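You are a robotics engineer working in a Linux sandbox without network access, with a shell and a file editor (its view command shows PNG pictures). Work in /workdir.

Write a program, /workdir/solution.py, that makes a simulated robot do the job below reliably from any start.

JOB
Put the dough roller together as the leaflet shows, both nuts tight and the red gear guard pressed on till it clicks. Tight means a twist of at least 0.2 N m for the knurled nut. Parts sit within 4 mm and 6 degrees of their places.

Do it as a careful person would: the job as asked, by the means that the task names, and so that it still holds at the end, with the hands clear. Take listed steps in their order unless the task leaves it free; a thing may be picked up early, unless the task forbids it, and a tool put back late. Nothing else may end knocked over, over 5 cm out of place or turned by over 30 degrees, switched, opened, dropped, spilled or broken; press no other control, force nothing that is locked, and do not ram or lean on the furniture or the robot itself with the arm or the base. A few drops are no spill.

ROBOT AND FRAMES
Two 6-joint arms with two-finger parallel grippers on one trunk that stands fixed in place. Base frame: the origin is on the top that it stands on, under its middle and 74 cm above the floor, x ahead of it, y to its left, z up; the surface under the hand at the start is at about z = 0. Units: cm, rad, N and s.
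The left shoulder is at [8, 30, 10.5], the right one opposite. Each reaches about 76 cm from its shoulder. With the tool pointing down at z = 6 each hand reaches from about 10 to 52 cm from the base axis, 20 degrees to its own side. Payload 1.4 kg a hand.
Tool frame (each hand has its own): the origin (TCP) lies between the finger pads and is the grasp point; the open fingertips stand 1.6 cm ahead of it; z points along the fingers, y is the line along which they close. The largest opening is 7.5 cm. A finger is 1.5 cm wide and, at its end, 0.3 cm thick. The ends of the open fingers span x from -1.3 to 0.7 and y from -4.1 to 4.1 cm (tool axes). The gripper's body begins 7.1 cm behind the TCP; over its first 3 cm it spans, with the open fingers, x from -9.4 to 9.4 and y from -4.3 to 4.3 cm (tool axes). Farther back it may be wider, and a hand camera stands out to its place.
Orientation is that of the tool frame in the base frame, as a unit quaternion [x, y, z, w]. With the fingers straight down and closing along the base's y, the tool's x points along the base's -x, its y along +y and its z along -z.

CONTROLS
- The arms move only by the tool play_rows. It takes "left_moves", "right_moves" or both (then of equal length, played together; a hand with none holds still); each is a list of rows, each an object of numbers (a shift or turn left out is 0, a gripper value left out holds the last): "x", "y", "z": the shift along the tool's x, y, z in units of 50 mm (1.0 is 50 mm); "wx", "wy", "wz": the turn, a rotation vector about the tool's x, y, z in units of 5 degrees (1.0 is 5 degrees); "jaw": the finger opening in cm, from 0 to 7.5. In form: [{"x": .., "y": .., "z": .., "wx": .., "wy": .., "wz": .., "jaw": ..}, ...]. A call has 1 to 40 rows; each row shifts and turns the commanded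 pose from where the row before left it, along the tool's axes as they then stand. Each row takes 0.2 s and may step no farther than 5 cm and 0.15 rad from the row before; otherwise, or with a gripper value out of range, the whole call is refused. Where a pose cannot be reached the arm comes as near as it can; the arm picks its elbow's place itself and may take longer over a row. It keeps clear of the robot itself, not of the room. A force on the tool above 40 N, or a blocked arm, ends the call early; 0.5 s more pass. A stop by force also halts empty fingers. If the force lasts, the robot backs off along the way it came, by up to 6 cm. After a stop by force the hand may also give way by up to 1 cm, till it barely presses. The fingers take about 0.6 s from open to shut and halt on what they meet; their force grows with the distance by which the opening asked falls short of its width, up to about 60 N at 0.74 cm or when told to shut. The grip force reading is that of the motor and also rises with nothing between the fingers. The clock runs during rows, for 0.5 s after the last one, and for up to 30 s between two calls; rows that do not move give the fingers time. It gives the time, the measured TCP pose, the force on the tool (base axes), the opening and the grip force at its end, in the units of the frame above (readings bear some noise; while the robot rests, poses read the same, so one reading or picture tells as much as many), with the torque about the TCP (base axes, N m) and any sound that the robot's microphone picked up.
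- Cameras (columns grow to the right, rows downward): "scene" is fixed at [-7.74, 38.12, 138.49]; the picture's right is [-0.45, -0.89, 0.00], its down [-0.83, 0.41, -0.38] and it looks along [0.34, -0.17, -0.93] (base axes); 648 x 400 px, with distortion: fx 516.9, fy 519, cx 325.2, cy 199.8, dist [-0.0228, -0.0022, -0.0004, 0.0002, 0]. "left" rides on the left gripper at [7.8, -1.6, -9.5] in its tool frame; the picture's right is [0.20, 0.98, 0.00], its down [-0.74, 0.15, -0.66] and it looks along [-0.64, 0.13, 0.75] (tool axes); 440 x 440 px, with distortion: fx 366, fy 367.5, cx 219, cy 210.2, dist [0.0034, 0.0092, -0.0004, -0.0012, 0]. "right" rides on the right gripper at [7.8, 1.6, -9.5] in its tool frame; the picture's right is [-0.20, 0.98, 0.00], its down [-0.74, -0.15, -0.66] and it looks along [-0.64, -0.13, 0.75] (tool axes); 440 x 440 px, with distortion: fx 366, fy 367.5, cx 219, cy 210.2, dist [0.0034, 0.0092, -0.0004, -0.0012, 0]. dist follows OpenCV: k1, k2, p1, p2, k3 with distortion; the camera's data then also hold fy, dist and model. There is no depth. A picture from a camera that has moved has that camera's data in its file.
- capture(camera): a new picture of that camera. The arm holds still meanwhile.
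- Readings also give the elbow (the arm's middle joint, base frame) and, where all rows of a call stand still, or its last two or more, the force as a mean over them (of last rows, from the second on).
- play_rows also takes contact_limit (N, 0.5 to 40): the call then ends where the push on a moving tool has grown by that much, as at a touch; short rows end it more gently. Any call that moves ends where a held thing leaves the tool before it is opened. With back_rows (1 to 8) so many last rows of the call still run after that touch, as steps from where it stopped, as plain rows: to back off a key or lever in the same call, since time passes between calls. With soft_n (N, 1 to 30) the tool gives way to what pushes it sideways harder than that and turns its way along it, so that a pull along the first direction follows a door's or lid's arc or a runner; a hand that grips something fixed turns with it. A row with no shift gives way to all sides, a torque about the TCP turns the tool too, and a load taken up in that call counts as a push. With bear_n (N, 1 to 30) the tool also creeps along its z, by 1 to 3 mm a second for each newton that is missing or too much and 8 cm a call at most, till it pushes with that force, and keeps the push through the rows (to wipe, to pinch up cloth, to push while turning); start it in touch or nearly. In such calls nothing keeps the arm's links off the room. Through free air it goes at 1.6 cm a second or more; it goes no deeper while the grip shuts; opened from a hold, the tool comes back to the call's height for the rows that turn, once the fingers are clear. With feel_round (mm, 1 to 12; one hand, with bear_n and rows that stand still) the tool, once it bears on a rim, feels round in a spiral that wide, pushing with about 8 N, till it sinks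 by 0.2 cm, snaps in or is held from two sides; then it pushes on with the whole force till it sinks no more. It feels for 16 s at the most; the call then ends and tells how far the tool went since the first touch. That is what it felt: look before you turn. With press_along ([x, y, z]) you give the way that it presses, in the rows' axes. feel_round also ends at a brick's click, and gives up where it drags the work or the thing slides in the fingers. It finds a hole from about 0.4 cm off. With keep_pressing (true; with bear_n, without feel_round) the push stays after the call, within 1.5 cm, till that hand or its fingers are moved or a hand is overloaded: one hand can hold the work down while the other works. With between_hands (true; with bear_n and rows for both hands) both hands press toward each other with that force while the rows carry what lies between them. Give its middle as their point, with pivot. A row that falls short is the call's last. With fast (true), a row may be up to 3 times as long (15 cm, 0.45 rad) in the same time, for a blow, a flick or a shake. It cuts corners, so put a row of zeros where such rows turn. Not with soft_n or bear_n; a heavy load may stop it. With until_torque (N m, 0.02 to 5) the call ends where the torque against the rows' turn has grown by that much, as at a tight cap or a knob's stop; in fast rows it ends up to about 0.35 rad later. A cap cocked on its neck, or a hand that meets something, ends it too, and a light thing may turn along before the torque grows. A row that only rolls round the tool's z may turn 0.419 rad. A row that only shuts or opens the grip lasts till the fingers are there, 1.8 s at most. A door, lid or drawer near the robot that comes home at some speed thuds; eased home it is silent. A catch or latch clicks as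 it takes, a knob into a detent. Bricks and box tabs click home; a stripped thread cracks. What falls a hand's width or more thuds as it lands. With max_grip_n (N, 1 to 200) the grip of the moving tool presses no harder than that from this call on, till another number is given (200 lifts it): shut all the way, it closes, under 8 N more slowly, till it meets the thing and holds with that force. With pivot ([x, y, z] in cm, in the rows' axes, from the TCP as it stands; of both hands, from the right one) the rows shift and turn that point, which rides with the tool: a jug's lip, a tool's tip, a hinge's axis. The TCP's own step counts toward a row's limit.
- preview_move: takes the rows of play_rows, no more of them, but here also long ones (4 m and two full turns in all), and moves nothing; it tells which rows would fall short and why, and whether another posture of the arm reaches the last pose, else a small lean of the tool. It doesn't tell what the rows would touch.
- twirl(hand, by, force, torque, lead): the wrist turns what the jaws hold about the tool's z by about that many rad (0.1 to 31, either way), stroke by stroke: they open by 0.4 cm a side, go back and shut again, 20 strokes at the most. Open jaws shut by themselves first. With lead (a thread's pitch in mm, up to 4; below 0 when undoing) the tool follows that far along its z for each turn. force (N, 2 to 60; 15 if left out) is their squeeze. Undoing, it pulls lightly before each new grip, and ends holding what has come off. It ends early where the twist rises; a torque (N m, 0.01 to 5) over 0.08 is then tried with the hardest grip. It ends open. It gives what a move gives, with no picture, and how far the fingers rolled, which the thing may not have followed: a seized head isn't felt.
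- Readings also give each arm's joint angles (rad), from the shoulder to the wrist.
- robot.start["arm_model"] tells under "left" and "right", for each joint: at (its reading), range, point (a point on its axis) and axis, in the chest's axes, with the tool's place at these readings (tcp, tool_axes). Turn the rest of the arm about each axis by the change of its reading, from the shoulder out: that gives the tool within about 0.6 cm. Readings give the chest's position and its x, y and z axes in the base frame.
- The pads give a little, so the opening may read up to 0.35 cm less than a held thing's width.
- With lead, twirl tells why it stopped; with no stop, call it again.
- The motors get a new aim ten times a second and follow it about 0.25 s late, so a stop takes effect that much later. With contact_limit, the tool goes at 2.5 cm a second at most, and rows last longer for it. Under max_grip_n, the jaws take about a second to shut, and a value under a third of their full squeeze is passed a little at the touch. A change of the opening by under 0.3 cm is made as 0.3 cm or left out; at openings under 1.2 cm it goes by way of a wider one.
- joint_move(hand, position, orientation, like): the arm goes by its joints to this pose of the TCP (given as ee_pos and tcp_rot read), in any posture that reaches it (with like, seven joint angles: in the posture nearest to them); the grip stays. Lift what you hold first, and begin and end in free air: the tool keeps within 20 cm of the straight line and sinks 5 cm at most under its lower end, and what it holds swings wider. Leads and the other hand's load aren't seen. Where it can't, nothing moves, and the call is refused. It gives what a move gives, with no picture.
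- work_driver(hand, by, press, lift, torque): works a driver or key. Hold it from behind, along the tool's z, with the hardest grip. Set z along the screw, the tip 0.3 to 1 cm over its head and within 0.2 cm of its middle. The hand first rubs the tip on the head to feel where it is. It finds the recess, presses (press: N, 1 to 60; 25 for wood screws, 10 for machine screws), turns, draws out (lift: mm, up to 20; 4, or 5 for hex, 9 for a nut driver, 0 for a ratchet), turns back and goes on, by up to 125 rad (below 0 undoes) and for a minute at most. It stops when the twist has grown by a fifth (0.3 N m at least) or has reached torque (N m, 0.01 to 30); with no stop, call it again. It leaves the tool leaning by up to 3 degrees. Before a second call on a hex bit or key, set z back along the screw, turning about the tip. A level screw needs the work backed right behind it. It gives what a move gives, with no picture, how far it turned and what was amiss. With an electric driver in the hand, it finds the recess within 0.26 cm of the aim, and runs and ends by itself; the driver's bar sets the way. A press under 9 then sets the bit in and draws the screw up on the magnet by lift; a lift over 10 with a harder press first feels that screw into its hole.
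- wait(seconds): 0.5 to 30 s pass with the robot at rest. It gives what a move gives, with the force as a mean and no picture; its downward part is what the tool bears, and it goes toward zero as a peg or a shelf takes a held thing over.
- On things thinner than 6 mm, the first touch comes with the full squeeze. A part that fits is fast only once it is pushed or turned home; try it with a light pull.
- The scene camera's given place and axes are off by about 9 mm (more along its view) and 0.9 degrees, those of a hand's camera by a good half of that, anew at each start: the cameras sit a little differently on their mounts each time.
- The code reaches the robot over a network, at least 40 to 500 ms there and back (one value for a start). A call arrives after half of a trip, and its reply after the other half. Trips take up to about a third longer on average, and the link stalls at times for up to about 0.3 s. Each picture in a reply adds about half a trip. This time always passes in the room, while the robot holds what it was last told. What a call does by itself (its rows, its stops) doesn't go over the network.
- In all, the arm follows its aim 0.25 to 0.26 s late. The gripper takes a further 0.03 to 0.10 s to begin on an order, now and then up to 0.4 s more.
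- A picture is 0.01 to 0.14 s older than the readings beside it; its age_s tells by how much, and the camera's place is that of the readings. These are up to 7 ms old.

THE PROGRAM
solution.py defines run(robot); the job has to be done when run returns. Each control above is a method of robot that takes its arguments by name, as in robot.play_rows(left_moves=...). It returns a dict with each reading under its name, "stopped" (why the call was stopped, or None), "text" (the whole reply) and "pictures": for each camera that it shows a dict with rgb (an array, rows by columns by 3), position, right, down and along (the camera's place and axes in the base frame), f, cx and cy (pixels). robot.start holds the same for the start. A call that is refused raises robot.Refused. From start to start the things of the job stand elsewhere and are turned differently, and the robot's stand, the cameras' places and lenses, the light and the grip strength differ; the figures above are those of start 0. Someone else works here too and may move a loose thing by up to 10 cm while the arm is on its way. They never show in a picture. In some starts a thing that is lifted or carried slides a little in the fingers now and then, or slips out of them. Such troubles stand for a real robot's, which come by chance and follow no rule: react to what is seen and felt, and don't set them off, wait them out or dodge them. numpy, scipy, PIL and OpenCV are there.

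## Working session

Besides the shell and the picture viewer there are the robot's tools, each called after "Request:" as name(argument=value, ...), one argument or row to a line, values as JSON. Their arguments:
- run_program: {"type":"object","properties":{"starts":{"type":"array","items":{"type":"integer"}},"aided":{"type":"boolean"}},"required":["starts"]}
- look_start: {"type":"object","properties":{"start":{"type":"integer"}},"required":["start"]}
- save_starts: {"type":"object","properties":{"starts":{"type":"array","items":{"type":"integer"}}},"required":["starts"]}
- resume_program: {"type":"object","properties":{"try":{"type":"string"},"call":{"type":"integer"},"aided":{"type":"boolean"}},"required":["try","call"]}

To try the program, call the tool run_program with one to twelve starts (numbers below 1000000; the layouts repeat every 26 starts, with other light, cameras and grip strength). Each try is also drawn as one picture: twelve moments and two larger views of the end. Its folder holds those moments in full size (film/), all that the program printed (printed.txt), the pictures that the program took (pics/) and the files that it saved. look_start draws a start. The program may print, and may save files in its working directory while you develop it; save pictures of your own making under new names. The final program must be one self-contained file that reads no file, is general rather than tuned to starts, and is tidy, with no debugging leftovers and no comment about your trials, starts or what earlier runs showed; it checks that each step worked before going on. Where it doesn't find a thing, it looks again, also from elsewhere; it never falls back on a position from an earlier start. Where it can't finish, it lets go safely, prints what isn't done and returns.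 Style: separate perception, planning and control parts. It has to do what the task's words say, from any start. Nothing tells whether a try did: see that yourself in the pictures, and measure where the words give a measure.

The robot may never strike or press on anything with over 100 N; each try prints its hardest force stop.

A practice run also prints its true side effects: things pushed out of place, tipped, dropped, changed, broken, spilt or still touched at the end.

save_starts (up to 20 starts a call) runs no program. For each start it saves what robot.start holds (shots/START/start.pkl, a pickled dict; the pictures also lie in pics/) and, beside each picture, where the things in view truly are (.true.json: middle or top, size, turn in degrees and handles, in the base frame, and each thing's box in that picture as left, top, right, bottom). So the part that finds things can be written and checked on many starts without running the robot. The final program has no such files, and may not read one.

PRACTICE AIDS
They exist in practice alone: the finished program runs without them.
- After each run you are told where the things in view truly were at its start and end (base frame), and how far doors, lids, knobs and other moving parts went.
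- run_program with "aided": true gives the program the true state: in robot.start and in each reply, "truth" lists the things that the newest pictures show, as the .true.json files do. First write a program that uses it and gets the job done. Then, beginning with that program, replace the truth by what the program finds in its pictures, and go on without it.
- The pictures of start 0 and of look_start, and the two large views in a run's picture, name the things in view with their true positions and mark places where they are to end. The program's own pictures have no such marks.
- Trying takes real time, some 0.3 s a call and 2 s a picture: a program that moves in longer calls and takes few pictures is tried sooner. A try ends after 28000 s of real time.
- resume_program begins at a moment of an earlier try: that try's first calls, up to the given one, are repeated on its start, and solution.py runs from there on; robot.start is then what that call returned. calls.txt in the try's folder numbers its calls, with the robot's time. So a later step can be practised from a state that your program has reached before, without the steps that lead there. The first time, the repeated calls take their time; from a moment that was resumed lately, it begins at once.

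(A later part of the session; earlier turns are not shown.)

```bash
cd /workdir; cat src/g_sight.py
```

```text
# ======================================================================================
# Perception: keeping what is known up to date
# ======================================================================================

def size_rank(thing):
    return next(rank for rank, group in enumerate(BY_SIZE) if thing.kind in group)


class Overview:
    """The table as the fixed camera has shown it. Where an arm is in the way, an earlier picture fills in."""

    def __init__(self, world, shot):
        self.world, self.picture, self.refuted = world, Picture(shot), []
        self.tint, self.known = np.zeros(self.picture.rgb.shape, np.float32), np.zeros(self.picture.veil.shape, bool)
        self.table = table_by_place(self.picture)
        self.register()
        self.add(shot)

    def robot_solids(self):
        world = self.world
        arms = [arm_solids(side, world.postures[side] + world.calibration.errors[side][:6], world.openings[side]) for side in SIDES]
        return sum(arms + [hold.thing.bulk for hold in world.holds.values() if hold], MAST)

    def register(self):
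        """Corrects the camera's given pose by where the robot's feet show."""
        picture, given = self.picture, inv(self.picture.pose)
        fitter = EdgeFitter(picture, FEET)
        picture.veil = picture.silhouette(self.robot_solids(), given)
        T = fitter.slide(given, 28)
        picture.veil = picture.silhouette(self.robot_solids(), T)
        trust = carried(firmness(0.6, 0.6, 0.9, 0.01, 0.01, 0.01), given)
        picture.pose = inv(fitter.refine(T, given, trust, (3, 2, 1.4, 1, 0.8)).pose)

    def add(self, shot):
        picture = Picture(shot)
        picture.pose = self.picture.pose
        picture.veil = picture.silhouette(self.robot_solids() + COLUMNS + FEET.solids, inv(picture.pose), 4)
        fresh = picture.veil == 0
        self.tint[fresh], self.known[fresh] = tints_of(picture, self.table)[fresh], True
        self.world.outline = table_outline(picture, self.tint, self.known)
        grid = np.array([(x, y, 0) for x in range(-4, 72, 2) for y in range(-90, 91, 2)], float)
        out = np.min([np.linalg.norm(grid[:, :2] - shoulder(side)[:2], axis=1) for side in SIDES], 0)
        self.world.spots = grid[(out > 8) & (out < 62) & (depth_within(self.world.outline, grid) > 1)]

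    def forget(self, thing):
        """Drops what the pictures showed of a thing, as it is about to be elsewhere."""
        self.known[self.picture.silhouette(thing.bulk, inv(self.picture.pose), 4) > 0] = False

    def shows(self, places):
        """Which places on the table have been seen, with nothing in front of them."""
        self.picture.veil = self.picture.silhouette([solid for thing in self.world.things if thing.kind is not LEAFLET
                                                     for solid in thing.bulk], inv(self.picture.pose), 2) | ~self.known
        return self.picture.shows(self.picture.project(places))

    def take_stock(self):
        """Strikes off the things that the pictures no longer bear out, and searches for the missing ones."""
        world = self.world
        finder = Finder(self.picture, self.tint, self.known, world.outline)
        for thing in world.seated.values():
            finder.claim(thing)
        for thing in sorted(world.things, key=size_rank):
            if thing not in world.seated.values() and not world.is_held(thing):
                here, near = (finder.match(thing.kind, thing.pose, reach) for reach in (0.8, 3))
                least = max(Finder.GOOD, 0.75 * near.quality) if thing.kind is FRAME or not thing.exact else 0
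                if here.seen > 0.5 and here.quality < least:
                    world.lose(thing)
                else:
                    finder.claim(thing)
        for find in finder.search(world.missing(), world.strayed, self.refuted):
            world.add(find.kind, find.pose)


class Sight:
    """Takes pictures and measures things in them."""

    FOUND, SURE = 0.4, 0.48

    def __init__(self, robot, world, arms):
        self.robot, self.world, self.arms = robot, world, arms
        self.overview = Overview(world, robot.start['pictures']['scene'])
        self.given, self.mounts, self.tables, self.finger_shots = {}, {}, {}, {side: [] for side in SIDES}
        for side in SIDES:
            picture = Picture(robot.start['pictures'][side])
            self.given[side] = self.mounts[side] = inv(arms.read[side]) @ picture.pose
            self.learn_mount(side, picture)
            self.tables[side] = table_by_fingers(picture, self.fingers_in(picture, side))

    def fingers_in(self, picture, side, grow=0):
        return picture.silhouette(fingers(round(self.world.openings[side], 1)).solids, inv(self.mounts[side]), grow)

    def overlook(self):
        self.overview.add(self.robot.capture(camera='scene')['pictures']['scene'])

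    def learn_mount(self, side, picture):
        self.finger_shots[side].append(finger_fit(picture, self.given[side], self.world.openings[side], self.mounts[side]))
        self.mounts[side] = find_mount(self.given[side], self.finger_shots[side])

    def look(self, side):
        self.arms.come_to_rest(side)
        picture = Picture(self.robot.capture(camera=side)['pictures'][side])
        self.arms.note(side, picture.pose @ inv(self.given[side]))
        if not self.world.holds[side] and len(self.finger_shots[side]) < 8 and self.world.openings[side] > 3:
            self.learn_mount(side, picture)
        picture.side = side
        picture.pose = self.world.tool(side) @ self.mounts[side]
        picture.veil = self.fingers_in(picture, side, 3)
        picture.veil[385:] = 1
        return picture

    def finder(self, picture, on_base=False):
        small, other = picture.halved(), other_side(picture.side)
        robot = COLUMNS + FEET.solids + MAST + arm_solids(other, self.world.postures[other], self.world.openings[other])
        ahead = [solid for solid in robot if apply(inv(small.pose), solid.corners)[:, 2].min() > 1]
        small.veil |= small.silhouette(ahead, inv(small.pose), 2)
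        outline = apply(self.world.frame.pose, BASE_CORNERS * 1.25)[:, :2] if on_base else self.world.outline
        return Finder(small, tints_of(small, self.tables[picture.side]), small.veil == 0, outline, on_base)

    def fitter(self, picture, thing):
        """An edge fitter for a thing, which leaves out what other things hide of it."""
        eye, reach = picture.pose[:3, 3], thing.kind.shape.radius
        way, screens = thing.middle - eye, []
        for other in self.world.things:
            along = np.clip((other.middle - eye) @ way / (way @ way), 0, 1)
            if other is not thing and other.exact and np.linalg.norm(eye + along * way - other.middle) < reach + other.kind.shape.radius:
                screens.append((other.kind.shape, picture.local(other.pose)))
        return EdgeFitter(picture, thing.kind.shape, screens)

    def frame_in(self, picture):
        """Measures the frame and learns from it where the hand is. Returns the frame's pose as this picture has it. Where
        little of it shows, that only touches up what was known, and the caps help if they are on."""
        world, side = self.world, picture.side
        fitter, T = self.fitter(picture, world.frame), picture.local(world.frame.pose)
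        for loose in (False, True)[not world.calibration.is_sound(side):]:
            if loose:
                fit = fitter.refine(fitter.slide(T, 70), T, firmness(2, 2, 2, 0.1, 0.1, 0.1), (8, 6, 4, 3, 2, 1.4, 1, 0.8))
            else:
                fit = fitter.refine(T, T, firmness(0.4, 0.4, 0.4, 0.02, 0.02, 0.02))
            if fit.support > self.FOUND and fit.count > 150:
                world.calibration.add(side, world.postures[side], self.mounts[side] @ fit.pose, fit.information)
                world.frame.exact = True
                world.refresh()
                picture.pose = world.tool(side) @ self.mounts[side]
                return picture.pose @ fit.pose
        if not world.open_steps(CAP):
            fitter = EdgeFitter(picture, CAPPED_FRAME, fitter.screens)
        fit = fitter.refine(T, T, firmness(0.15, 0.15, 0.15, 0.005, 0.005, 0.005))
        return picture.pose @ fit.pose if fit.support > 0.5 and fit.count > 35 else world.frame.pose

    def held_in(self, picture):
        """Checks how the held part sits between the fingers, and follows it if it has slid. Returns whether it was found.
        A plate may show little but its long edges, which hardly tell its distance, so it takes more to believe that it has."""
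        hold, mount = self.world.holds[picture.side], self.mounts[picture.side]
        fitter, T = self.fitter(picture, hold.thing), inv(mount) @ hold.pose
        sliding, swinging = (carried(firmness(0.4, 0.05, 0.3, 0.01, swing, 0.01), hold.pose) for swing in (0.01, 0.1))
        weight, gain = (10, 0.12) if hold.thing.kind is PLATE else (1, 0.03)
        best, (to_beat, length) = fitter.refine(T, T, firmness(*[1e-5] * 6), (0.8,)), fitter.evidence(T)
        slid, blurs = fitter.slide(T, 40), (6, 4, 3, 2, 1.4, 1, 0.8)
        for fit, margin in ((fitter.refine(T, T, weight * swinging, blurs[2:]), 0.03),
                            (fitter.refine(slid, T, sliding, blurs), gain), (fitter.refine(slid, T, swinging, blurs), gain)):
            evidence = fitter.evidence(fit.pose)
            if fit.support > 0.35 and evidence[0] > to_beat + margin * length:
                best, (to_beat, length) = fit, evidence
                hold.pose = hold.thing.kind.twin_nearest(mount @ fit.pose, hold.pose)
        self.world.refresh()
        return best.support > 0.3

    def rest_fit(self, picture, thing, T, slant=0.02, reach=0):
        """The fit, in the base frame, of a thing that lies about at the pose T, give or take a slant. The smaller the
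        thing shows, the less its size says about its distance, and the more its expected height counts."""
        fitter, start, shape = self.fitter(picture, thing), picture.local(T), thing.kind.shape
        trust = carried(firmness(1.5, 1.5, 0.4 + 4 * slant, slant, slant, 0.2), pose(R=T[:3, :3]))
        fit = fitter.refine(fitter.slide(start, reach) if reach else start, start, trust, (6, 4, 3, 2, 1.4, 1, 0.8))
        ray = picture.pose[:3, :3] @ apply(fit.pose, shape.middle)
        excess = picture.pose[2, 3] + ray[2] - apply(T, shape.middle)[2]
        doubt = (0.4 * (ray @ ray) / (picture.focal[0] * shape.radius) / (0.25 + slant * shape.radius)) ** 2
        floor = BASE_TOP + 0.05 if self.world.is_on_base(Thing(thing.kind, T)) else -0.7
        spare = apply(picture.pose @ fit.pose, shape.corners)[:, 2].min() - floor
        fit.pose = shifted(picture.pose @ fit.pose, -ray / min(ray[2], -5) * min(excess * doubt / (1 + doubt), spare))
        return fit

    def thing_in(self, picture, thing, reaches=(0,), support=FOUND):
        """Measures a thing within so many pixels of where it is thought to be. Returns whether it was found."""
        fit = max((self.rest_fit(picture, thing, thing.pose, reach=reach) for reach in reaches), key=lambda fit: fit.support)
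        if fit.support > support:
            thing.pose, thing.exact = thing.kind.twin_nearest(fit.pose, thing.pose), True
        return fit.support > support

    def is_gone(self, side, thing):
        """Measures a thing that the hand is about to grip. Returns whether the camera shows that it is not there."""
        picture = self.look(side)
        in_view = len(self.fitter(picture, thing).in_view(picture.local(thing.pose))) > 70
        return in_view and not any(self.thing_in(picture, thing, reaches, self.SURE) for reaches in ((0, 14, 40), (70, 110)))

    def may_lean(self, thing):
        """Plates are laid out leaning; other parts lean only after they have been moved, and only if something props them."""
        props = Space([other.bulk for other in self.world.things if other is not thing])
        return (thing.kind is PLATE or thing.kind in self.world.strayed) and props.gaps(apply(thing.pose, part_skin(thing.kind, 1.5))) < 1.5

    def facing(self, finder, thing, T):
        """A standing guard has nearly the same edges from the front as from behind, so its paint has to tell which way it
        faces. Returns its pose, and whether the view does tell; if not, it is taken to face as was thought."""
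        if thing.kind is not GUARD or not GUARD.is_upright(T):
            return T, True
        both = [T, T @ HALF_TURN]
        scores = [finder.match(GUARD, each, 0.1).score for each in both]
        if min(scores) < 0.94 * max(scores):
            return both[np.argmax(scores)], True
        return min(both, key=lambda each: distance(each, thing.pose)[1]), False

    def recognise(self, picture, finder, thing):
        """How a loose thing lies, by its paint and its edges (None if it is not to be seen), and whether its facing is plain."""
        kind, found, best = thing.kind, None, 0
        finds = finder.finds_at(kind, finder.picture.project(thing.middle), 2.5, kind.ways if kind in self.world.strayed else kind.usual)
        starts = [turned(find.pose, apply(find.pose, kind.shape.middle), yaw) for find in finds
                  if find.quality > 0.3 and find.score > 0.6 * finds[0].score for yaw in np.arange(0, kind.period(find.pose), np.pi)]
        for start, slant in itertools.product(starts + [thing.pose], (0.02, 0.15)[:1 + self.may_lean(thing)]):
            fit = self.rest_fit(picture, thing, start, slant, 14 * (start is thing.pose))
            paint = finder.match(kind, fit.pose, 0.1)
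            merit = fit.support + 0.5 * paint.score / max(finds[0].score, 1) - 0.3 * slant + 0.03 * kind.is_upright(fit.pose)
            if merit > best and fit.support > (self.FOUND if paint.quality > 0.5 else self.SURE):
                found, best = fit.pose, merit
        return (None, False) if found is None else self.facing(finder, thing, found)

    def recognise_around(self, side, target):
        """Measures what lies close to a loose part, and then recognises the part itself."""
        picture, near, on_base = self.look(side), Space([target.bulk]), self.world.is_on_base(target)
        if on_base:
            self.frame_in(picture)
        finder = self.finder(picture, on_base)
        for thing in sorted(self.world.things, key=size_rank):
            if thing is not target and thing.kind is not LEAFLET and near.gaps(apply(thing.pose, part_skin(thing.kind, 1.5))) < Space.FAR:
                if not thing.exact and finder.match(thing.kind, thing.pose, 0).seen > 0.75:
                    T = self.recognise(picture, finder, thing)[0]
                    if T is not None and thing.kind.lie_alike(T, thing.pose):
                        thing.pose, thing.exact = T, True
                if thing.exact:
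                    finder.claim(thing)
        return self.recognise(picture, finder, target)

    def search_with(self, side, on_base=False):
        """Searches a hand's view for the missing things. Returns which of the table's spots it showed."""
        picture, world = self.look(side), self.world
        finder, kinds = self.finder(picture, on_base), SMALL_PARTS if on_base else [FRAME] + [stage[0].kind for stage in STAGES]
        for thing in world.things:
            finder.claim(thing)
        finder.picture.veil = np.uint8(finder.scores['known'] == 0)
        for find in finder.search([kind for kind in world.missing() if kind in kinds], world.missing(), self.overview.refuted):
            if find.seen > 0.4:
                world.add(find.kind, find.pose)
        near = np.linalg.norm(world.spots - picture.pose[:3, 3], axis=1) < 60
        return near & finder.picture.shows(finder.picture.project(world.spots), 15)

    def off_seat(self, side, step, thing, support=FOUND):
        """Looks for a part at a step's seat. Returns its pose in the seat's axes, or None if it is not to be seen there."""
        picture = self.look(side)
        seat = self.frame_in(picture) @ step.seat
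        thing.pose = shifted(seat, UP * self.world.slack.get(step, 0))
        return inv(seat) @ thing.pose if self.thing_in(picture, thing, support=support) else None
```

```bash
cd /workdir; cat src/d_edges.py; cat src/a_geometry.py
```

```text
# ======================================================================================
# Perception: pictures, and fitting a shape's edges to them
# ======================================================================================

class Picture:
    """A camera's picture. `veil` marks the pixels in which the robot itself is in the way."""

    def __init__(self, shot):
        self.focal = np.array([shot['f'], shot.get('fy', shot['f'])])
        self.centre = np.array([shot['cx'], shot['cy']])
        self.lens = np.array(shot.get('dist', np.zeros(5)), float)
        self.pose = pose(shot['position'], orthonormal(np.c_[shot['right'], shot['down'], shot['along']]))
        self.rgb = np.asarray(shot['rgb'])
        self.size = np.array(self.rgb.shape[1::-1])
        self.smooth = cv2.GaussianBlur(self.rgb.astype(np.float32), (0, 0), 0.8)
        self.slope_x = cv2.Scharr(self.smooth, -1, 1, 0) / 32
        self.slope_y = cv2.Scharr(self.smooth, -1, 0, 1) / 32
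        self.grain = 1.5 + 0.03 * self.smooth.mean(-1)
        self.veil = np.zeros(self.rgb.shape[:2], np.uint8)

    def halved(self):
        small = Picture(dict(f=self.focal[0] / 2, fy=self.focal[1] / 2, cx=self.centre[0] / 2 - 0.25, cy=self.centre[1] / 2 - 0.25,
                             dist=self.lens, rgb=cv2.resize(self.rgb, self.size // 2, interpolation=cv2.INTER_AREA),
                             **dict(zip(('right', 'down', 'along', 'position'), self.pose[:3].T))))
        small.veil = self.veil[::2, ::2].copy()
        return small

    def local(self, T):
        return inv(self.pose) @ T

    def pixels(self, points):
        """Where points, given in the camera's axes, show."""
        depth = np.maximum(points[..., 2], 0.5)
        x, y = np.clip(points[..., 0] / depth, -2, 2), np.clip(points[..., 1] / depth, -2, 2)
        k1, k2, p1, p2, k3 = self.lens
        r = x * x + y * y
        gain = 1 + r * (k1 + r * (k2 + r * k3))
        return np.stack([x * gain + 2 * p1 * x * y + p2 * (r + 2 * x * x),
                         y * gain + p1 * (r + 2 * y * y) + 2 * p2 * x * y], -1) * self.focal + self.centre

    def rays(self, pixels):
        matrix = np.array([[self.focal[0], 0, self.centre[0]], [0, self.focal[1], self.centre[1]], [0, 0, 1]])
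        flat = cv2.undistortPoints(np.array(pixels, float).reshape(-1, 1, 2), matrix, self.lens).reshape(-1, 2)
        return np.c_[flat, np.ones(len(flat))]

    def project(self, points):
        return self.pixels(apply(inv(self.pose), points))

    def on_plane(self, pixels, height=0.0):
        rays = self.rays(pixels) @ self.pose[:3, :3].T
        return self.pose[:3, 3] + rays * (height - self.pose[2, 3]) / np.minimum(rays[:, 2:], -0.02)

    def shows(self, pixels, border=3):
        inside = ((pixels >= border) & (pixels <= self.size - 1 - border)).all(-1)
        column, row = np.moveaxis(np.clip(np.round(pixels), 0, self.size - 1).astype(int), -1, 0)
        return inside & (self.veil[row, column] == 0)

    def silhouette(self, solids, T, grow=0):
        """The pixels that solids at the pose T (in the camera's axes) cover."""
        mask = np.zeros_like(self.veil)
        for solid in solids:
            corners = apply(T, solid.corners)
            if corners[:, 2].max() > 1:
                hull = cv2.convexHull(np.round(self.pixels(corners) * 16).astype(np.int32))
                cv2.fillConvexPoly(mask, hull, 1, shift=4)
        return cv2.dilate(mask, disc(grow)) if grow else mask

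    def edge_maps(self):
        """For eight directions, how near each pixel is to an edge across that direction."""
        maps = []
        for a in np.arange(8) * np.pi / 8:
            across = np.linalg.norm(self.slope_x * np.cos(a) + self.slope_y * np.sin(a), axis=-1)
            along = np.linalg.norm(self.slope_y * np.cos(a) - self.slope_x * np.sin(a), axis=-1)
            edge = saturated(np.maximum(0, across - 1.5 * along) / self.grain) * (self.veil == 0)
            maps.append(cv2.GaussianBlur(edge.astype(np.float32), (0, 0), 2.0))
        return maps


def disc(radius):
    return cv2.getStructuringElement(cv2.MORPH_ELLIPSE, (2 * radius + 1, 2 * radius + 1))


def saturated(strength):
    return strength ** 2 / (1 + strength ** 2)


def sampled(image, pixels):
    return cv2.remap(image, pixels[..., 0].astype(np.float32), pixels[..., 1].astype(np.float32),
                     cv2.INTER_LINEAR, borderMode=cv2.BORDER_REPLICATE)


def firmness(*spreads):
    """The information matrix of a pose that is known to these spreads along and about its own axes."""
    return np.diag(1 / np.array(spreads, float) ** 2)


def carried(information, D):
    """The information about a pose T, as information about the pose T @ D."""
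    R, (x, y, z) = D[:3, :3], D[:3, 3]
    A = np.block([[R, np.array([[0, -z, y], [z, 0, -x], [-y, x, 0]]) @ R], [np.zeros((3, 3)), R]])
    return A.T @ information @ A


@dataclass
class Fit:
    pose: np.ndarray
    support: float = 0.0
    count: int = 0
    information: np.ndarray = field(default_factory=lambda: np.zeros((6, 6)))


class EdgeFitter:
    """Finds the pose of a shape, in the camera's axes, at which its edges lie on those of a picture."""

    def __init__(self, picture, shape, screens=(), keep=None):
        self.picture, self.shape, self.screens, self.keep = picture, shape, screens, keep

    def in_view(self, T):
        index = self.shape.seen_from(inv(T)[:3, 3])
        points = apply(T, self.shape.points[index])
        index = index[(points[:, 2] > 2) & self.picture.shows(self.picture.pixels(points))]
        for screen, place in self.screens:
            local = inv(place)
            index = index[~screen.hides(local[:3, 3], apply(local @ T, self.shape.points[index]), 0.1)]
        return self.keep(self, T, index) if self.keep else index

    def layout(self, T, index):
        """The pixels of the edge points, and the directions across their edges."""
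        points = apply(T, self.shape.points[index])
        pixels = self.picture.pixels(points)
        along = unit(self.picture.pixels(points + 0.01 * self.shape.tangents[index] @ T[:3, :3].T) - pixels)
        return pixels, along[:, ::-1] * [-1, 1]

    def offsets(self, pixels, across, blur):
        """For each edge point, how far off the picture's edge lies, and how sure that is."""
        picture, reach = self.picture, max(2.5, 2.5 * blur)
        steps = np.arange(-reach, reach + 0.01, 0.5 if blur < 3 else 1.0)
        probes = pixels[:, None] + steps[None, :, None] * across[:, None]
        gx, gy = sampled(picture.slope_x, probes), sampled(picture.slope_y, probes)
        nx, ny = across[:, None, :1], across[:, None, 1:]
        slope, skew = np.linalg.norm(gx * nx + gy * ny, axis=-1), np.linalg.norm(gy * nx - gx * ny, axis=-1)
        point, k = np.nonzero((slope[:, 1:-1] > slope[:, :-2]) & (slope[:, 1:-1] >= slope[:, 2:]))
        before, peak, after = slope[point, k], slope[point, k + 1], slope[point, k + 2]
        at = steps[k + 1] + (steps[1] - steps[0]) * (before - after) / np.minimum(2 * (before - 2 * peak + after), -1e-6)
        found = pixels[point] + at[:, None] * across[point]
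        weight = saturated(np.maximum(0, peak - 2 * skew[point, k + 1]) / sampled(picture.grain, probes)[point, k + 1])
        weight *= np.exp(-0.5 * (at / blur) ** 2) * picture.shows(found)
        if blur <= 2 and len(point):
            rival = cKDTree(pixels).query(found)[1]
            nearest = np.abs(((found - pixels[rival]) * across[rival]).sum(1))
            weight *= np.exp(-2 * np.maximum(0, np.abs(at) - nearest) ** 2)
        total = np.bincount(point, weight, len(pixels))
        return np.bincount(point, weight * at, len(pixels)) / (total + 1e-9), total / (total + 0.15)

    def jacobian(self, T, index, across):
        points = apply(T, self.shape.points[index])
        scaled = across * self.picture.focal / points[:, 2:]
        shift = np.c_[scaled, -(scaled * points[:, :2]).sum(1) / points[:, 2]] @ T[:3, :3]
        return np.c_[shift, np.cross(self.shape.points[index], shift)]

    def slide(self, T, reach):
        """T, turned about the camera so that the edges as a whole shift to their best place within reach."""
        index = self.in_view(T)
        if len(index) < 10:
            return T
        pixels, across = self.layout(T, index)
        bins = np.round(np.arctan2(across[:, 1], across[:, 0]) / np.pi * 8).astype(int) % 8
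        score = np.zeros((2 * reach + 1, 2 * reach + 1), np.float32)
        padded = [np.pad(edges, reach) for edges in self.picture.edge_maps]
        for (column, row), k in zip(np.round(pixels).astype(int), bins):
            score += padded[k][row:row + 2 * reach + 1, column:column + 2 * reach + 1]
        shift = np.array(np.unravel_index(score.argmax(), score.shape)[::-1]) - reach
        before, after = unit(self.picture.rays([pixels.mean(0), pixels.mean(0) + shift]))
        return pose(R=rot_of(np.cross(before, after))) @ T

    def evidence(self, T):
        """How much of the shape's edges the picture bears out beyond chance, and how much of them there is to see.
        Edges that fall together count once, so a pose gains nothing by laying several on one strong line."""
        index = self.in_view(T)
        if len(index) < 10:
            return 0.0, 0.0
        pixels, across = self.layout(T, index)
        share = 1 / np.exp(-cdist(pixels, pixels, 'sqeuclidean') / 4.5).sum(1)
        return share @ (self.offsets(pixels, across, 0.8)[1] - 0.3), share.sum()

    def refine(self, T, expected, trust, blurs=(5, 3, 2, 1.4, 1, 0.8)):
        """Goes from T to the best fit, held toward the expected pose by the information matrix `trust`."""
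        fit = Fit(T)
        for blur in blurs:
            index = self.in_view(T)
            if len(index) < 10:
                return Fit(T)
            for _ in range(3):
                pixels, across = self.layout(T, index)
                offset, sure = self.offsets(pixels, across, blur)
                J = self.jacobian(T, index, across)
                weighted = J * (sure / blur ** 2 / 4)[:, None]
                information = weighted.T @ J
                T = nudged(T, np.linalg.solve(information + trust, weighted.T @ offset + trust @ step_to(T, expected)))
            fit = Fit(T, sure.mean(), len(index), information)
        return fit


def finger_outline(fitter, T, index):
    """Of the fingers' edge points, those on the outline of their front part."""
    pixels, across = fitter.layout(T, index)
    eye, free = inv(T)[:3, 3], np.zeros(len(index), bool)
    for s in (-1, 1):
        free |= fitter.shape.cast(eye, fitter.picture.rays(pixels + s * across) @ T[:3, :3])[1] < 0
    return index[free & (pixels[:, 1] < 345) & (fitter.shape.points[index, 2] > -4.6)]


MOUNT_TRUST = firmness(0.3, 0.3, 0.6, 0.006, 0.006, 0.006)


def finger_fit(picture, given, opening, guess):
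    """The tool's pose in the axes of its own camera, from the fingers in a picture. The camera may sit nearer to them
    or farther off than guessed."""
    fitter, fits = EdgeFitter(picture, fingers(round(opening, 2)), keep=finger_outline), []
    weak = carried(MOUNT_TRUST, inv(given)) / 4
    for nearer in (0, 0.8, -0.8, 1.6, -1.6, 2.4, -2.4):
        if not fits or fits[-1].support < 0.7:
            start = fitter.slide(inv(guess @ pose(nearer * Z)), 40)
            fits.append(fitter.refine(start, inv(given), weak, (8, 5, 3, 2, 1.4, 1, 0.8)))
    return max(fits, key=lambda fit: fit.support)


def find_mount(given, fits):
    """The camera's true pose on the tool, from its given pose and several finger fits."""
    total, pull = MOUNT_TRUST.copy(), np.zeros(6)
    for fit in fits:
        if fit.support > 0.6:
            information = carried(fit.information, inv(fit.pose))
            total += information
            pull += (information + MOUNT_TRUST / 4) @ step_to(given, inv(fit.pose))
    return nudged(given, np.linalg.solve(total, pull))
"""Assembles the dough roller as its leaflet shows.

Lengths are in cm, angles in rad, forces in N. A pose is a 4 x 4 matrix.
"""
import collections
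import functools
import itertools
from dataclasses import dataclass, field

import cv2
import numpy as np
from scipy.optimize import least_squares, linear_sum_assignment
from scipy.sparse.csgraph import dijkstra
from scipy.spatial import ConvexHull, cKDTree
from scipy.spatial.distance import cdist
from scipy.spatial.transform import Rotation

# ======================================================================================
# Geometry
# ======================================================================================

UP = np.array([0.0, 0.0, 1.0])
DEG = np.pi / 180


def rot_x(a):
    c, s = np.cos(a), np.sin(a)
    return np.array([[1, 0, 0], [0, c, -s], [0, s, c]])


def rot_y(a):
    c, s = np.cos(a), np.sin(a)
    return np.array([[c, 0, s], [0, 1, 0], [-s, 0, c]])


def rot_z(a):
    c, s = np.cos(a), np.sin(a)
    return np.array([[c, -s, 0], [s, c, 0], [0, 0, 1]])


def rot_of(vector):
    return cv2.Rodrigues(np.asarray(vector, float))[0]


def rotvec(R):
    return Rotation.from_matrix(R).as_rotvec()


def pose(position=(0, 0, 0), R=None):
    T = np.eye(4)
    T[:3, 3] = position
    if R is not None:
        T[:3, :3] = R
    return T


def flat_pose(x, y, yaw, z=0.0):
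    return pose((x, y, z), rot_z(yaw))


def inv(T):
    return pose(-T[:3, :3].T @ T[:3, 3], T[:3, :3].T)


def apply(T, points):
    return np.asarray(points, float) @ T[:3, :3].T + T[:3, 3]


def shifted(T, shift):
    return pose(T[:3, 3] + shift, T[:3, :3])


def turned(T, about, yaw):
    """T turned about the upright line through a point."""
    return pose(about, rot_z(yaw)) @ shifted(T, -about)


def nudged(T, step):
    """T moved by a shift and a rotation vector, both in its own axes."""
    return T @ pose(step[:3], rot_of(step[3:]))


def step_to(A, B):
    """The step that nudges A into B."""
    D = inv(A) @ B
    return np.r_[D[:3, 3], rotvec(D[:3, :3])]


def blend(A, B, t):
    return nudged(A, t * step_to(A, B))


def distance(A, B):
    step = step_to(A, B)
    return np.linalg.norm(step[:3]), np.linalg.norm(step[3:])


def yaw_of(T):
    return np.arctan2(T[1, 0], T[0, 0])


def tilt_of(T):
    return np.arccos(np.clip(T[2, 2], -1, 1))


def wrapped(angle, period=2 * np.pi):
    return (angle + period / 2) % period - period / 2


def unit(v):
    return v / np.maximum(np.linalg.norm(v, axis=-1, keepdims=True), 1e-12)


def orthonormal(M):
    U, _, V = np.linalg.svd(M)
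    return U @ V


class Solid:
    """A convex body between two rings of corners; a smooth one has no edges along its side."""

    def __init__(self, low, high, paint, smooth=False):
        self.low, self.high = np.array(low, float), np.array(high, float)
        self.paint, self.smooth = paint, smooth
        self.corners = np.vstack([self.low, self.high])
        self.middle = self.corners.mean(0)
        self.radius = np.linalg.norm(self.corners - self.middle, axis=1).max()
        ahead_low, ahead_high = np.roll(self.low, -1, 0), np.roll(self.high, -1, 0)
        sides = np.cross(ahead_high - self.low, self.high - ahead_low)
        ends = [np.cross(ring, np.roll(ring, -1, 0)).sum(0) for ring in (self.low, self.high)]
        anchors = np.vstack([(self.low + ahead_high) / 2, self.low[:1], self.high[:1]])
        normals = unit(np.vstack([sides] + ends))
        self.normals = normals * np.sign(((anchors - self.middle) * normals).sum(1))[:, None]
        self.offsets = (self.corners @ self.normals.T).max(0)

    def depth(self, points):
        """How far the points lie outside (below 0: inside)."""
        return (points @ self.normals.T - self.offsets).max(-1)

    def entry(self, eye, rays):
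        """The multiple of each ray at which it enters, or infinity."""
        gap = self.offsets - self.normals @ eye
        rate = rays @ self.normals.T
        rate = np.where(np.abs(rate) < 1e-12, 1e-12, rate)
        t = gap / rate
        enter = np.where(rate < 0, t, -np.inf).max(1)
        leave = np.where(rate > 0, t, np.inf).min(1)
        return np.where((enter < leave) & (leave > 0), enter, np.inf)

    def moved(self, T):
        return Solid(apply(T, self.low), apply(T, self.high), self.paint, self.smooth)


def ring(outline, axis, at):
    return np.insert(np.array(outline, float), axis, at, axis=1)


def prism(outline, axis, start, end, paint):
    return Solid(ring(outline, axis, start), ring(outline, axis, end), paint)


def box(xs, ys, zs, paint):
    return prism([(xs[0], ys[0]), (xs[1], ys[0]), (xs[1], ys[1]), (xs[0], ys[1])], 2, *zs, paint)


def circle(centre, radius, sides=24):
    a = np.arange(sides) * 2 * np.pi / sides
    return np.array(centre) + radius * np.c_[np.cos(a), np.sin(a)]


def rod(centre, radius, axis, start, end, paint, end_radius=None, sides=24):
    return Solid(ring(circle(centre, radius, sides), axis, start),
                 ring(circle(centre, end_radius or radius, sides), axis, end), paint, smooth=True)


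class Shape:
    """A rigid body made of convex solids, with points spread along the edges that a picture shows."""

    def __init__(self, solids, marks=(), spacing=0.15, like=None):
        self.solids = solids
        self.corners = np.vstack([s.corners for s in solids])
        self.low, self.high = self.corners.min(0), self.corners.max(0)
        self.middle = (self.low + self.high) / 2
        self.radius = np.linalg.norm(self.corners - self.middle, axis=1).max()
        starts, ends, sides, drawn = [], [], [], []
        for s in solids:
            count = len(s.low)
            starts += [s.low, s.high, s.low]
            ends += [np.roll(s.low, -1, 0), np.roll(s.high, -1, 0), s.high]
            beside = np.stack([np.roll(s.normals[:count], 1, 0), s.normals[:count]], 1)
            sides += [np.zeros((2 * count, 2, 3)), beside * s.smooth]
            drawn += [False] * (3 * count)
        for outline in marks:
            starts.append(outline)
            ends.append(np.roll(outline, -1, 0))
            sides.append(np.zeros((len(outline), 2, 3)))
            drawn += [True] * len(outline)
        starts, ends, sides = np.vstack(starts), np.vstack(ends), np.vstack(sides)
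        spans = ends - starts
        if like is None:
            counts = np.maximum(1, np.round(np.linalg.norm(spans, axis=1) / spacing)).astype(int)
            edge = np.repeat(np.arange(len(counts)), counts)
            share = np.concatenate([(np.arange(n) + 0.5) / n for n in counts])
            true = np.array(drawn)[edge] | self._on_edge(
                starts[edge] + share[:, None] * spans[edge], unit(spans[edge]), sides[edge].any((1, 2)))
            self.edge, self.share = edge[true], share[true]
        else:
            self.edge, self.share = like.edge, like.share
        self.points = starts[self.edge] + self.share[:, None] * spans[self.edge]
        self.tangents = unit(spans[self.edge])
        self.sides = sides[self.edge]
        self.smooth = self.sides.any((1, 2))

    def _on_edge(self, points, tangents, smooth):
        """False where an edge of one solid is buried in the body or lies in a flat face of it."""
        u = unit(np.cross(tangents, [0.31, 0.57, 0.76]))
        v = np.cross(tangents, u)
        inside = np.zeros(len(points), int)
        for a in np.arange(16) * np.pi / 8:
            inside += self.depth(points + 0.01 * (np.cos(a) * u + np.sin(a) * v)) < 0
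        return (inside < 15) & (smooth | (inside != 8))

    def depth(self, points):
        return np.min([s.depth(points) for s in self.solids], 0)

    def cast(self, eye, rays):
        """For each ray from the eye, the multiple at which it meets the body, and which solid it meets."""
        nearest, which = np.full(len(rays), np.inf), np.full(len(rays), -1)
        ways = unit(rays)
        for k, s in enumerate(self.solids):
            to = s.middle - eye
            near = np.flatnonzero(to @ to - (ways @ to) ** 2 < s.radius ** 2)
            if len(near):
                t = s.entry(eye, rays[near])
                closer = t < nearest[near]
                nearest[near[closer]], which[near[closer]] = t[closer], k
        return nearest, which

    def hides(self, eye, points, slack=0.0):
        rays = points - eye
        return self.cast(eye, rays)[0] < 1 - slack / np.linalg.norm(rays, axis=1)

    def seen_from(self, eye):
        """The indices of the edge points that the body itself leaves in view."""
        facing = np.einsum('nij,nj->ni', self.sides, self.points - eye)
        index = np.flatnonzero(~self.smooth | (facing[:, 0] * facing[:, 1] < 0))
        return index[~self.hides(eye, self.points[index], 0.05)]
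```

```bash
cd /workdir; cat src/j_arms.py; cat src/m_job.py
```

```text
# ======================================================================================
# Control: moving the arms
# ======================================================================================

OUT_OF_REACH = 'out of reach'


def row_for(step):
    return dict(zip(('x', 'y', 'z', 'wx', 'wy', 'wz'), map(float, np.r_[step[:3] / 5, step[3:] / (5 * DEG)])))


def rows_between(A, B):
    shift, turn = distance(A, B)
    poses = [blend(A, B, t) for t in np.linspace(0, 1, int(max(shift / 4.8, turn / 0.145)) + 2)]
    return [row_for(step_to(a, b)) for a, b in zip(poses, poses[1:])]


def paced(count):
    """Shares of a way of `count` full steps, with shorter steps at both ends."""
    rows = int(np.ceil(count)) + 3
    steps = np.minimum(np.minimum(np.arange(1, rows + 1), np.arange(rows, 0, -1)), 3.0)
    return np.cumsum(steps) / steps.sum()


class Arms:
    """Moves the arms. Every move starts from the measured pose, so an error left by one is made good by the next."""

    def __init__(self, robot, world):
        self.robot, self.world, self.read, self.asked, self.forces, self.sounds = robot, world, {}, {}, {}, ''
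        self.take(robot.start)

    def take(self, reply):
        self.sounds += str(reply.get('heard') or '')
        for side in SIDES:
            self.world.openings[side], self.forces[side] = reply[side + '_opening'], np.array(reply[side + '_contact_force'])
            self.world.postures[side] = np.delete(reply[side + '_joint angles'], 2)
            self.note(side, pose(reply[side + '_ee_pos'], Rotation.from_quat(reply[side + '_tcp_rot']).as_matrix()))

    def note(self, side, read):
        """Takes in the tool's pose as it reads, which tells the joint angles more finely than their own readings do."""
        self.read[side], posture = read, posture_for(side, read)
        if np.abs(posture - self.world.postures[side]).max() < 0.05:
            self.world.postures[side] = posture
        self.world.refresh()

    def send(self, side, rows, **options):
        try:
            reply = self.robot.play_rows(**{side + '_moves': rows}, **options)
        except self.robot.Refused as refusal:
            raise Setback('a move was refused: %s' % refusal)
        self.take(reply)
        hold = self.world.holds[side]
        if hold and self.world.openings[side] < min(0.4 * hold.width, 0.5):
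            self.world.drop(side)
            raise Lost('the %s slipped out of the fingers' % hold.thing.kind.name)
        return reply

    def play(self, side, poses, jaw=None, pressing=False, **options):
        """Takes the tool through poses, given as they are to read. Returns why it stopped early, if it did.
        After `pressing`, the next move starts from the last pose asked."""
        start = self.asked.pop(side, self.read[side])
        rows = [row for a, b in zip([start] + poses, poses) for row in rows_between(a, b)]
        if jaw is not None:
            rows[0]['jaw'] = float(jaw)
        for k in range(0, len(rows), 40):
            reply = self.send(side, rows[k:k + 40], **options)
            if reply['stopped']:
                return reply['stopped']
            if any(OUT_OF_REACH in key for key in reply):
                return OUT_OF_REACH
        if pressing:
            self.asked[side] = poses[-1]
        return None

    def come_to_rest(self, side):
        """A nearly straight arm goes on drifting for a second after a move."""
        if self.world.postures[side][2] < 36 * DEG:
            self.take(self.robot.wait(seconds=1.2))

    def set_jaw(self, side, opening, **options):
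        self.send(side, [{'jaw': float(opening)}, {}], **options)

    def shut_on(self, side, width, squeeze=200):
        """Shuts the fingers. Returns whether they have met something of this width."""
        self.set_jaw(side, 0, max_grip_n=squeeze)
        return max(width - 0.55, 0.4 * width) < self.world.openings[side] < width + 0.3

    def follow(self, side, postures, jaw=None):
        """Goes along straight lines in joint space."""
        poses = []
        for a, b in zip([self.world.postures[side], *postures], postures):
            tools = tool_at(side, np.linspace(a, b, 9))
            shift, turn = 8 * np.max([distance(*pair) for pair in zip(tools, tools[1:])], 0)
            poses += list(tool_at(side, a + paced(max(shift / 3.5, turn / 0.13))[:, None] * (b - a)))
        return self.play(side, poses, jaw)

    def is_at(self, side, posture):
        shift, turn = distance(self.read[side], tool_at(side, posture))
        return shift < 1.5 and turn < 4 * DEG

    def travel(self, side, goal, jaw=None):
        """Goes to a posture by a free path. The jaws move on the way if there is room at its start, or else at its end."""
        if goal is None:
            raise Setback('the %s arm does not reach' % side)
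        world = self.world
        early = jaw if jaw and Surroundings(world, side).gaps(world.postures[side][None], FULL_OPENING)[0] > 1.5 else None
        for _ in range(5):
            stopped = self.follow(side, find_path(world, side, goal, early or world.openings[side]), early)
            if stopped and stopped != OUT_OF_REACH:
                raise Setback('the %s arm was stopped: %s' % (side, stopped))
            if self.is_at(side, goal):
                if jaw and abs(world.openings[side] - jaw) > 0.3:
                    self.set_jaw(side, jaw)
                return
        raise Setback('the %s arm fell short' % side)

    def travel_to(self, side, T, jaw=None):
        self.travel(side, eased(self.world, side, T), jaw)

    def park(self, side, outward=65 * DEG):
        goal = parking(self.world, side, outward)
        if not self.is_at(side, goal):
            self.travel(side, goal)

    def reading_for(self, side, T):
        """How the tool's pose reads when it truly is T or, if that lies just beyond reach, T with a slight lean."""
        posture = self.world.calibration.posture(side, T)
        if self.world.leeway(side, posture) < -0.02:
            posture = eased(self.world, side, T, leans=LEANS[LEANS < 2 * SLIGHT_LEAN])
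        if posture is None:
            raise Setback('the %s arm does not reach' % side)
        return tool_at(side, posture)

    def glide(self, side, T, pace=1.5, **options):
        """Goes to a true pose in a straight line, by `pace` cm a row at most."""
        start, goal = self.read[side], self.reading_for(side, T)
        shift, turn = distance(start, goal)
        count = int(max(shift / pace, turn / 0.07)) + 1
        return self.play(side, [blend(start, goal, (k + 1) / count) for k in range(count)], **options)

    def settle(self, side, T, limit=None):
        """Goes to a pose, by feel if a limit is given, and again while friction leaves the tool off it. Returns the miss."""
        for _ in range(3):
            free = self.feel_to(side, T, limit) if limit else not self.glide(side, T)
            miss = distance(self.world.tool(side), T)[0]
            if miss < 0.35 or not free:
                break
        return miss

    def reaches(self, side, T):
        return self.world.leeway(side, self.world.calibration.posture(side, T)) > 0.04

    def within_reach(self, side, T, about=None):
        """The tool pose T, leant where the arm would not reach it otherwise; if nothing helps, the pose that the tool has."""
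        goal = eased(self.world, side, T, about)
        return self.world.tool(side) if goal is None else self.world.calibration.true_tool(side, goal)

    def rise(self, side, height):
        """Draws the tool back upward."""
        T = self.world.tool(side)
        self.through(side, [self.within_reach(side, backed_off(T, h)) for h in np.linspace(0, height, int(height / 1.2) + 2)[1:]])

    def through(self, side, poses, **options):
        return self.play(side, [self.reading_for(side, T) for T in poses], **options)

    def feel_to(self, side, T, limit, pace=0.5):
        """Glides until something stops the tool. The joints' friction can feign a touch, so it tries again while it gets on."""
        for attempt in range(5):
            before = self.world.tool(side)
            if not self.glide(side, T, pace, contact_limit=limit):
                return True
            if attempt and distance(before, self.world.tool(side))[0] < 0.2:
                break
        return False

    def tap(self, side, T, way, depth, stir=0.0):
        """Shakes the joints' friction off just short of the pose T, then goes `depth` beyond it along a way. With `stir`
        it goes on in a spiral that wide, so that a part that has landed beside its hole finds it."""
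        fading, share = np.linspace(0.9, 0, 10), np.linspace(0, 1, 21 if stir else 1)[1:]
        shifts = [(0, 0, -0.3)] * 2 + [(0.55 * f * np.cos(14 * f), 0.55 * f * np.sin(14 * f), -0.3) for f in fading]
        shifts += [(0, 0, z) for z in np.linspace(-0.3, depth, 8)[1:]]
        shifts += [(stir * min(1, 2 * s, 6 - 6 * s) * np.cos(18 * s), stir * min(1, 2 * s, 6 - 6 * s) * np.sin(18 * s), depth) for s in share]
        across, start = unit(np.cross(way, Y + Z)), self.reading_for(side, T)
        poses = np.array([shifted(start, shift) for shift in shifts @ np.array([across, np.cross(across, way), way])])
        within = self.world.leeway(side, posture_for(side, poses)) > -0.025
        return self.play(side, list(poses[within]) or [start], pressing=True)

    def press_to_click(self, side, most):
        """Presses down harder and harder, up to a force, and keeps the tool from drifting aside. Returns whether it clicked."""
        start, self.sounds = self.read[side], ''
        for _ in range(10):
            drift = ((self.read[side] - start)[:3, 3] * [1, 1, 0]).clip(-0.3, 0.3)
            stopped = self.play(side, [shifted(self.asked.get(side, self.read[side]), -0.6 * UP - 0.6 * drift)], pressing=True)
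            if 'snap' in self.sounds or 'click' in self.sounds:
                return True
            if stopped or self.forces[side][2] > most:
                break
        return False

    def unload(self, side):
        """Stops pressing, and stays where the tool is."""
        if side in self.asked:
            self.play(side, [self.read[side]])


# ======================================================================================
# The job
# ======================================================================================

class Job:
    """Works through the leaflet. After a setback it frees the hands, takes stock and goes on from what it then knows."""

    MOST_TRIES, MOST_SETBACKS = 80, 30

    def __init__(self, robot):
        self.world = World()
        self.arms = Arms(robot, self.world)
        self.sight = Sight(robot, self.world, self.arms)
        self.scout = Scout(self.world, self.arms, self.sight)
        self.handler = Handler(self.world, self.arms, self.sight)
        self.failed = []

    def steps_due(self):
        """What is left of the first stage that is not done."""
        return next(filter(None, ([step for step in stage if not self.world.is_done(step)] for stage in STAGES)), [])

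    def dislike(self, kind, side, grip):
        """A change of arms costs a little; a grip like one that has failed costs more."""
        alike = [distance(twin @ hop.grip.pose, grip.pose) for hop in self.failed if hop.thing.kind is kind and hop.side == side
                 for twin in kind.twins[:1]]
        return 0.8 * (side != self.scout.working) + sum(2.0 * np.exp(-shift - turn / (20 * DEG)) for shift, turn in alike)

    def plan(self, things, aside=False):
        return best_hop([GripPlanner(self.world, thing, step, functools.partial(self.dislike, thing.kind), aside)
                         for thing in things for step in self.world.open_steps(thing.kind)])

    def next_hop(self, kind):
        """The next carry toward putting a part of this kind on the frame, with that part or one in the way."""
        world, scout = self.world, self.scout
        thing = about_to_be_shut_in(world) or scout.find(kind)
        things, aside = [thing] if thing else world.loose(kind), False
        for _ in range(3):
            if not things:
                return None
            hop = self.plan(things, aside)
            thing = hop.thing if hop else min(things, key=lambda thing: thing.exact)
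            scout.inspect(thing, hop)
            hop = self.plan([thing], aside)
            in_the_way = lying_on(world, thing) or (None if hop else crowding(world, thing))
            if not in_the_way:
                if hop and (hop.cost < GripPlanner.DEAD_END or aside or thing.kind is not kind):
                    return hop
                break
            things, aside = [in_the_way], in_the_way.kind is not kind
        raise Setback('no way to bring the %s to its place' % thing.kind.name)

    def carry(self, hop):
        self.scout.take_over(hop.side)
        pushed = False
        try:
            self.handler.pick(hop)
            if hop.final:
                pushed = True
                self.handler.fit(hop)
                self.scout.confirm(hop.side, hop.step)
                pushed = hop.step.kind is GUARD
            else:
                self.handler.put_down(hop.side, hop.goal)
        except Setback as setback:
            if not isinstance(setback, Lost):
                self.failed.append(hop)
            raise
        finally:
            if pushed:
                self.world.calibration.doubt_frame()

    def tighten(self, step):
        strokes = {side: longest_stroke(self.world, side, self.world.seated[step]) for side in SIDES}
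        side = max(SIDES, key=lambda side: len(strokes[side]) * (1.5 if side == self.scout.working else 1))
        if len(strokes[side]) < 8:
            raise Setback('no room to turn the nut')
        self.scout.take_over(side)
        self.handler.tighten(side, step, strokes[side])

    def advance(self):
        """Tightens one nut or carries one part."""
        steps = self.steps_due()
        self.scout.take_stock()
        self.scout.find(FRAME)
        for step in steps:
            if step in self.world.slack:
                return self.tighten(step)
        if hop := self.next_hop(steps[0].kind):
            self.carry(hop)

    def free_hands(self, anyhow):
        """Puts down what is held on a free spot, or, if it has to be done anyhow, where it is. Then draws the arms back."""
        for side, hold in self.world.holds.items():
            if hold and anyhow:
                self.handler.lower(side, hold.thing.lowest + 1, 15)
            elif hold:
                self.handler.lift(side)
                hop = self.plan([hold.thing], aside=True)
                if not hop:
                    raise Setback('no free spot for the %s' % hold.thing.kind.name)
                self.handler.put_down(side, hop.goal)
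            elif side == self.scout.working:
                self.arms.rise(side, APPROACH)
        self.scout.stand_back()

    def goes_through(self, action, *arguments):
        try:
            action(*arguments)
            return True
        except Exception as trouble:
            print('Setback:', trouble)
            self.world.setbacks += 1
            return False

    def attempt(self, action):
        """Returns whether the action went through. If it did not, the hands are freed for what comes next."""
        if self.goes_through(action):
            return True
        any(self.goes_through(self.free_hands, anyhow) for anyhow in (False, False, False, True, True))
        return False

    def run(self):
        any(self.attempt(self.scout.survey) for _ in range(3))
        for _ in range(self.MOST_TRIES):
            if self.steps_due() and self.world.setbacks < self.MOST_SETBACKS and not any(self.world.holds.values()):
                self.attempt(self.advance)
        self.attempt(self.scout.stand_back)
        undone = [step.kind.name for stage in STAGES for step in stage if not self.world.is_done(step)]
        print('Not done: ' + ', '.join(undone) if undone else 'The dough roller is assembled.')


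def run(robot):
    Job(robot).run()
```

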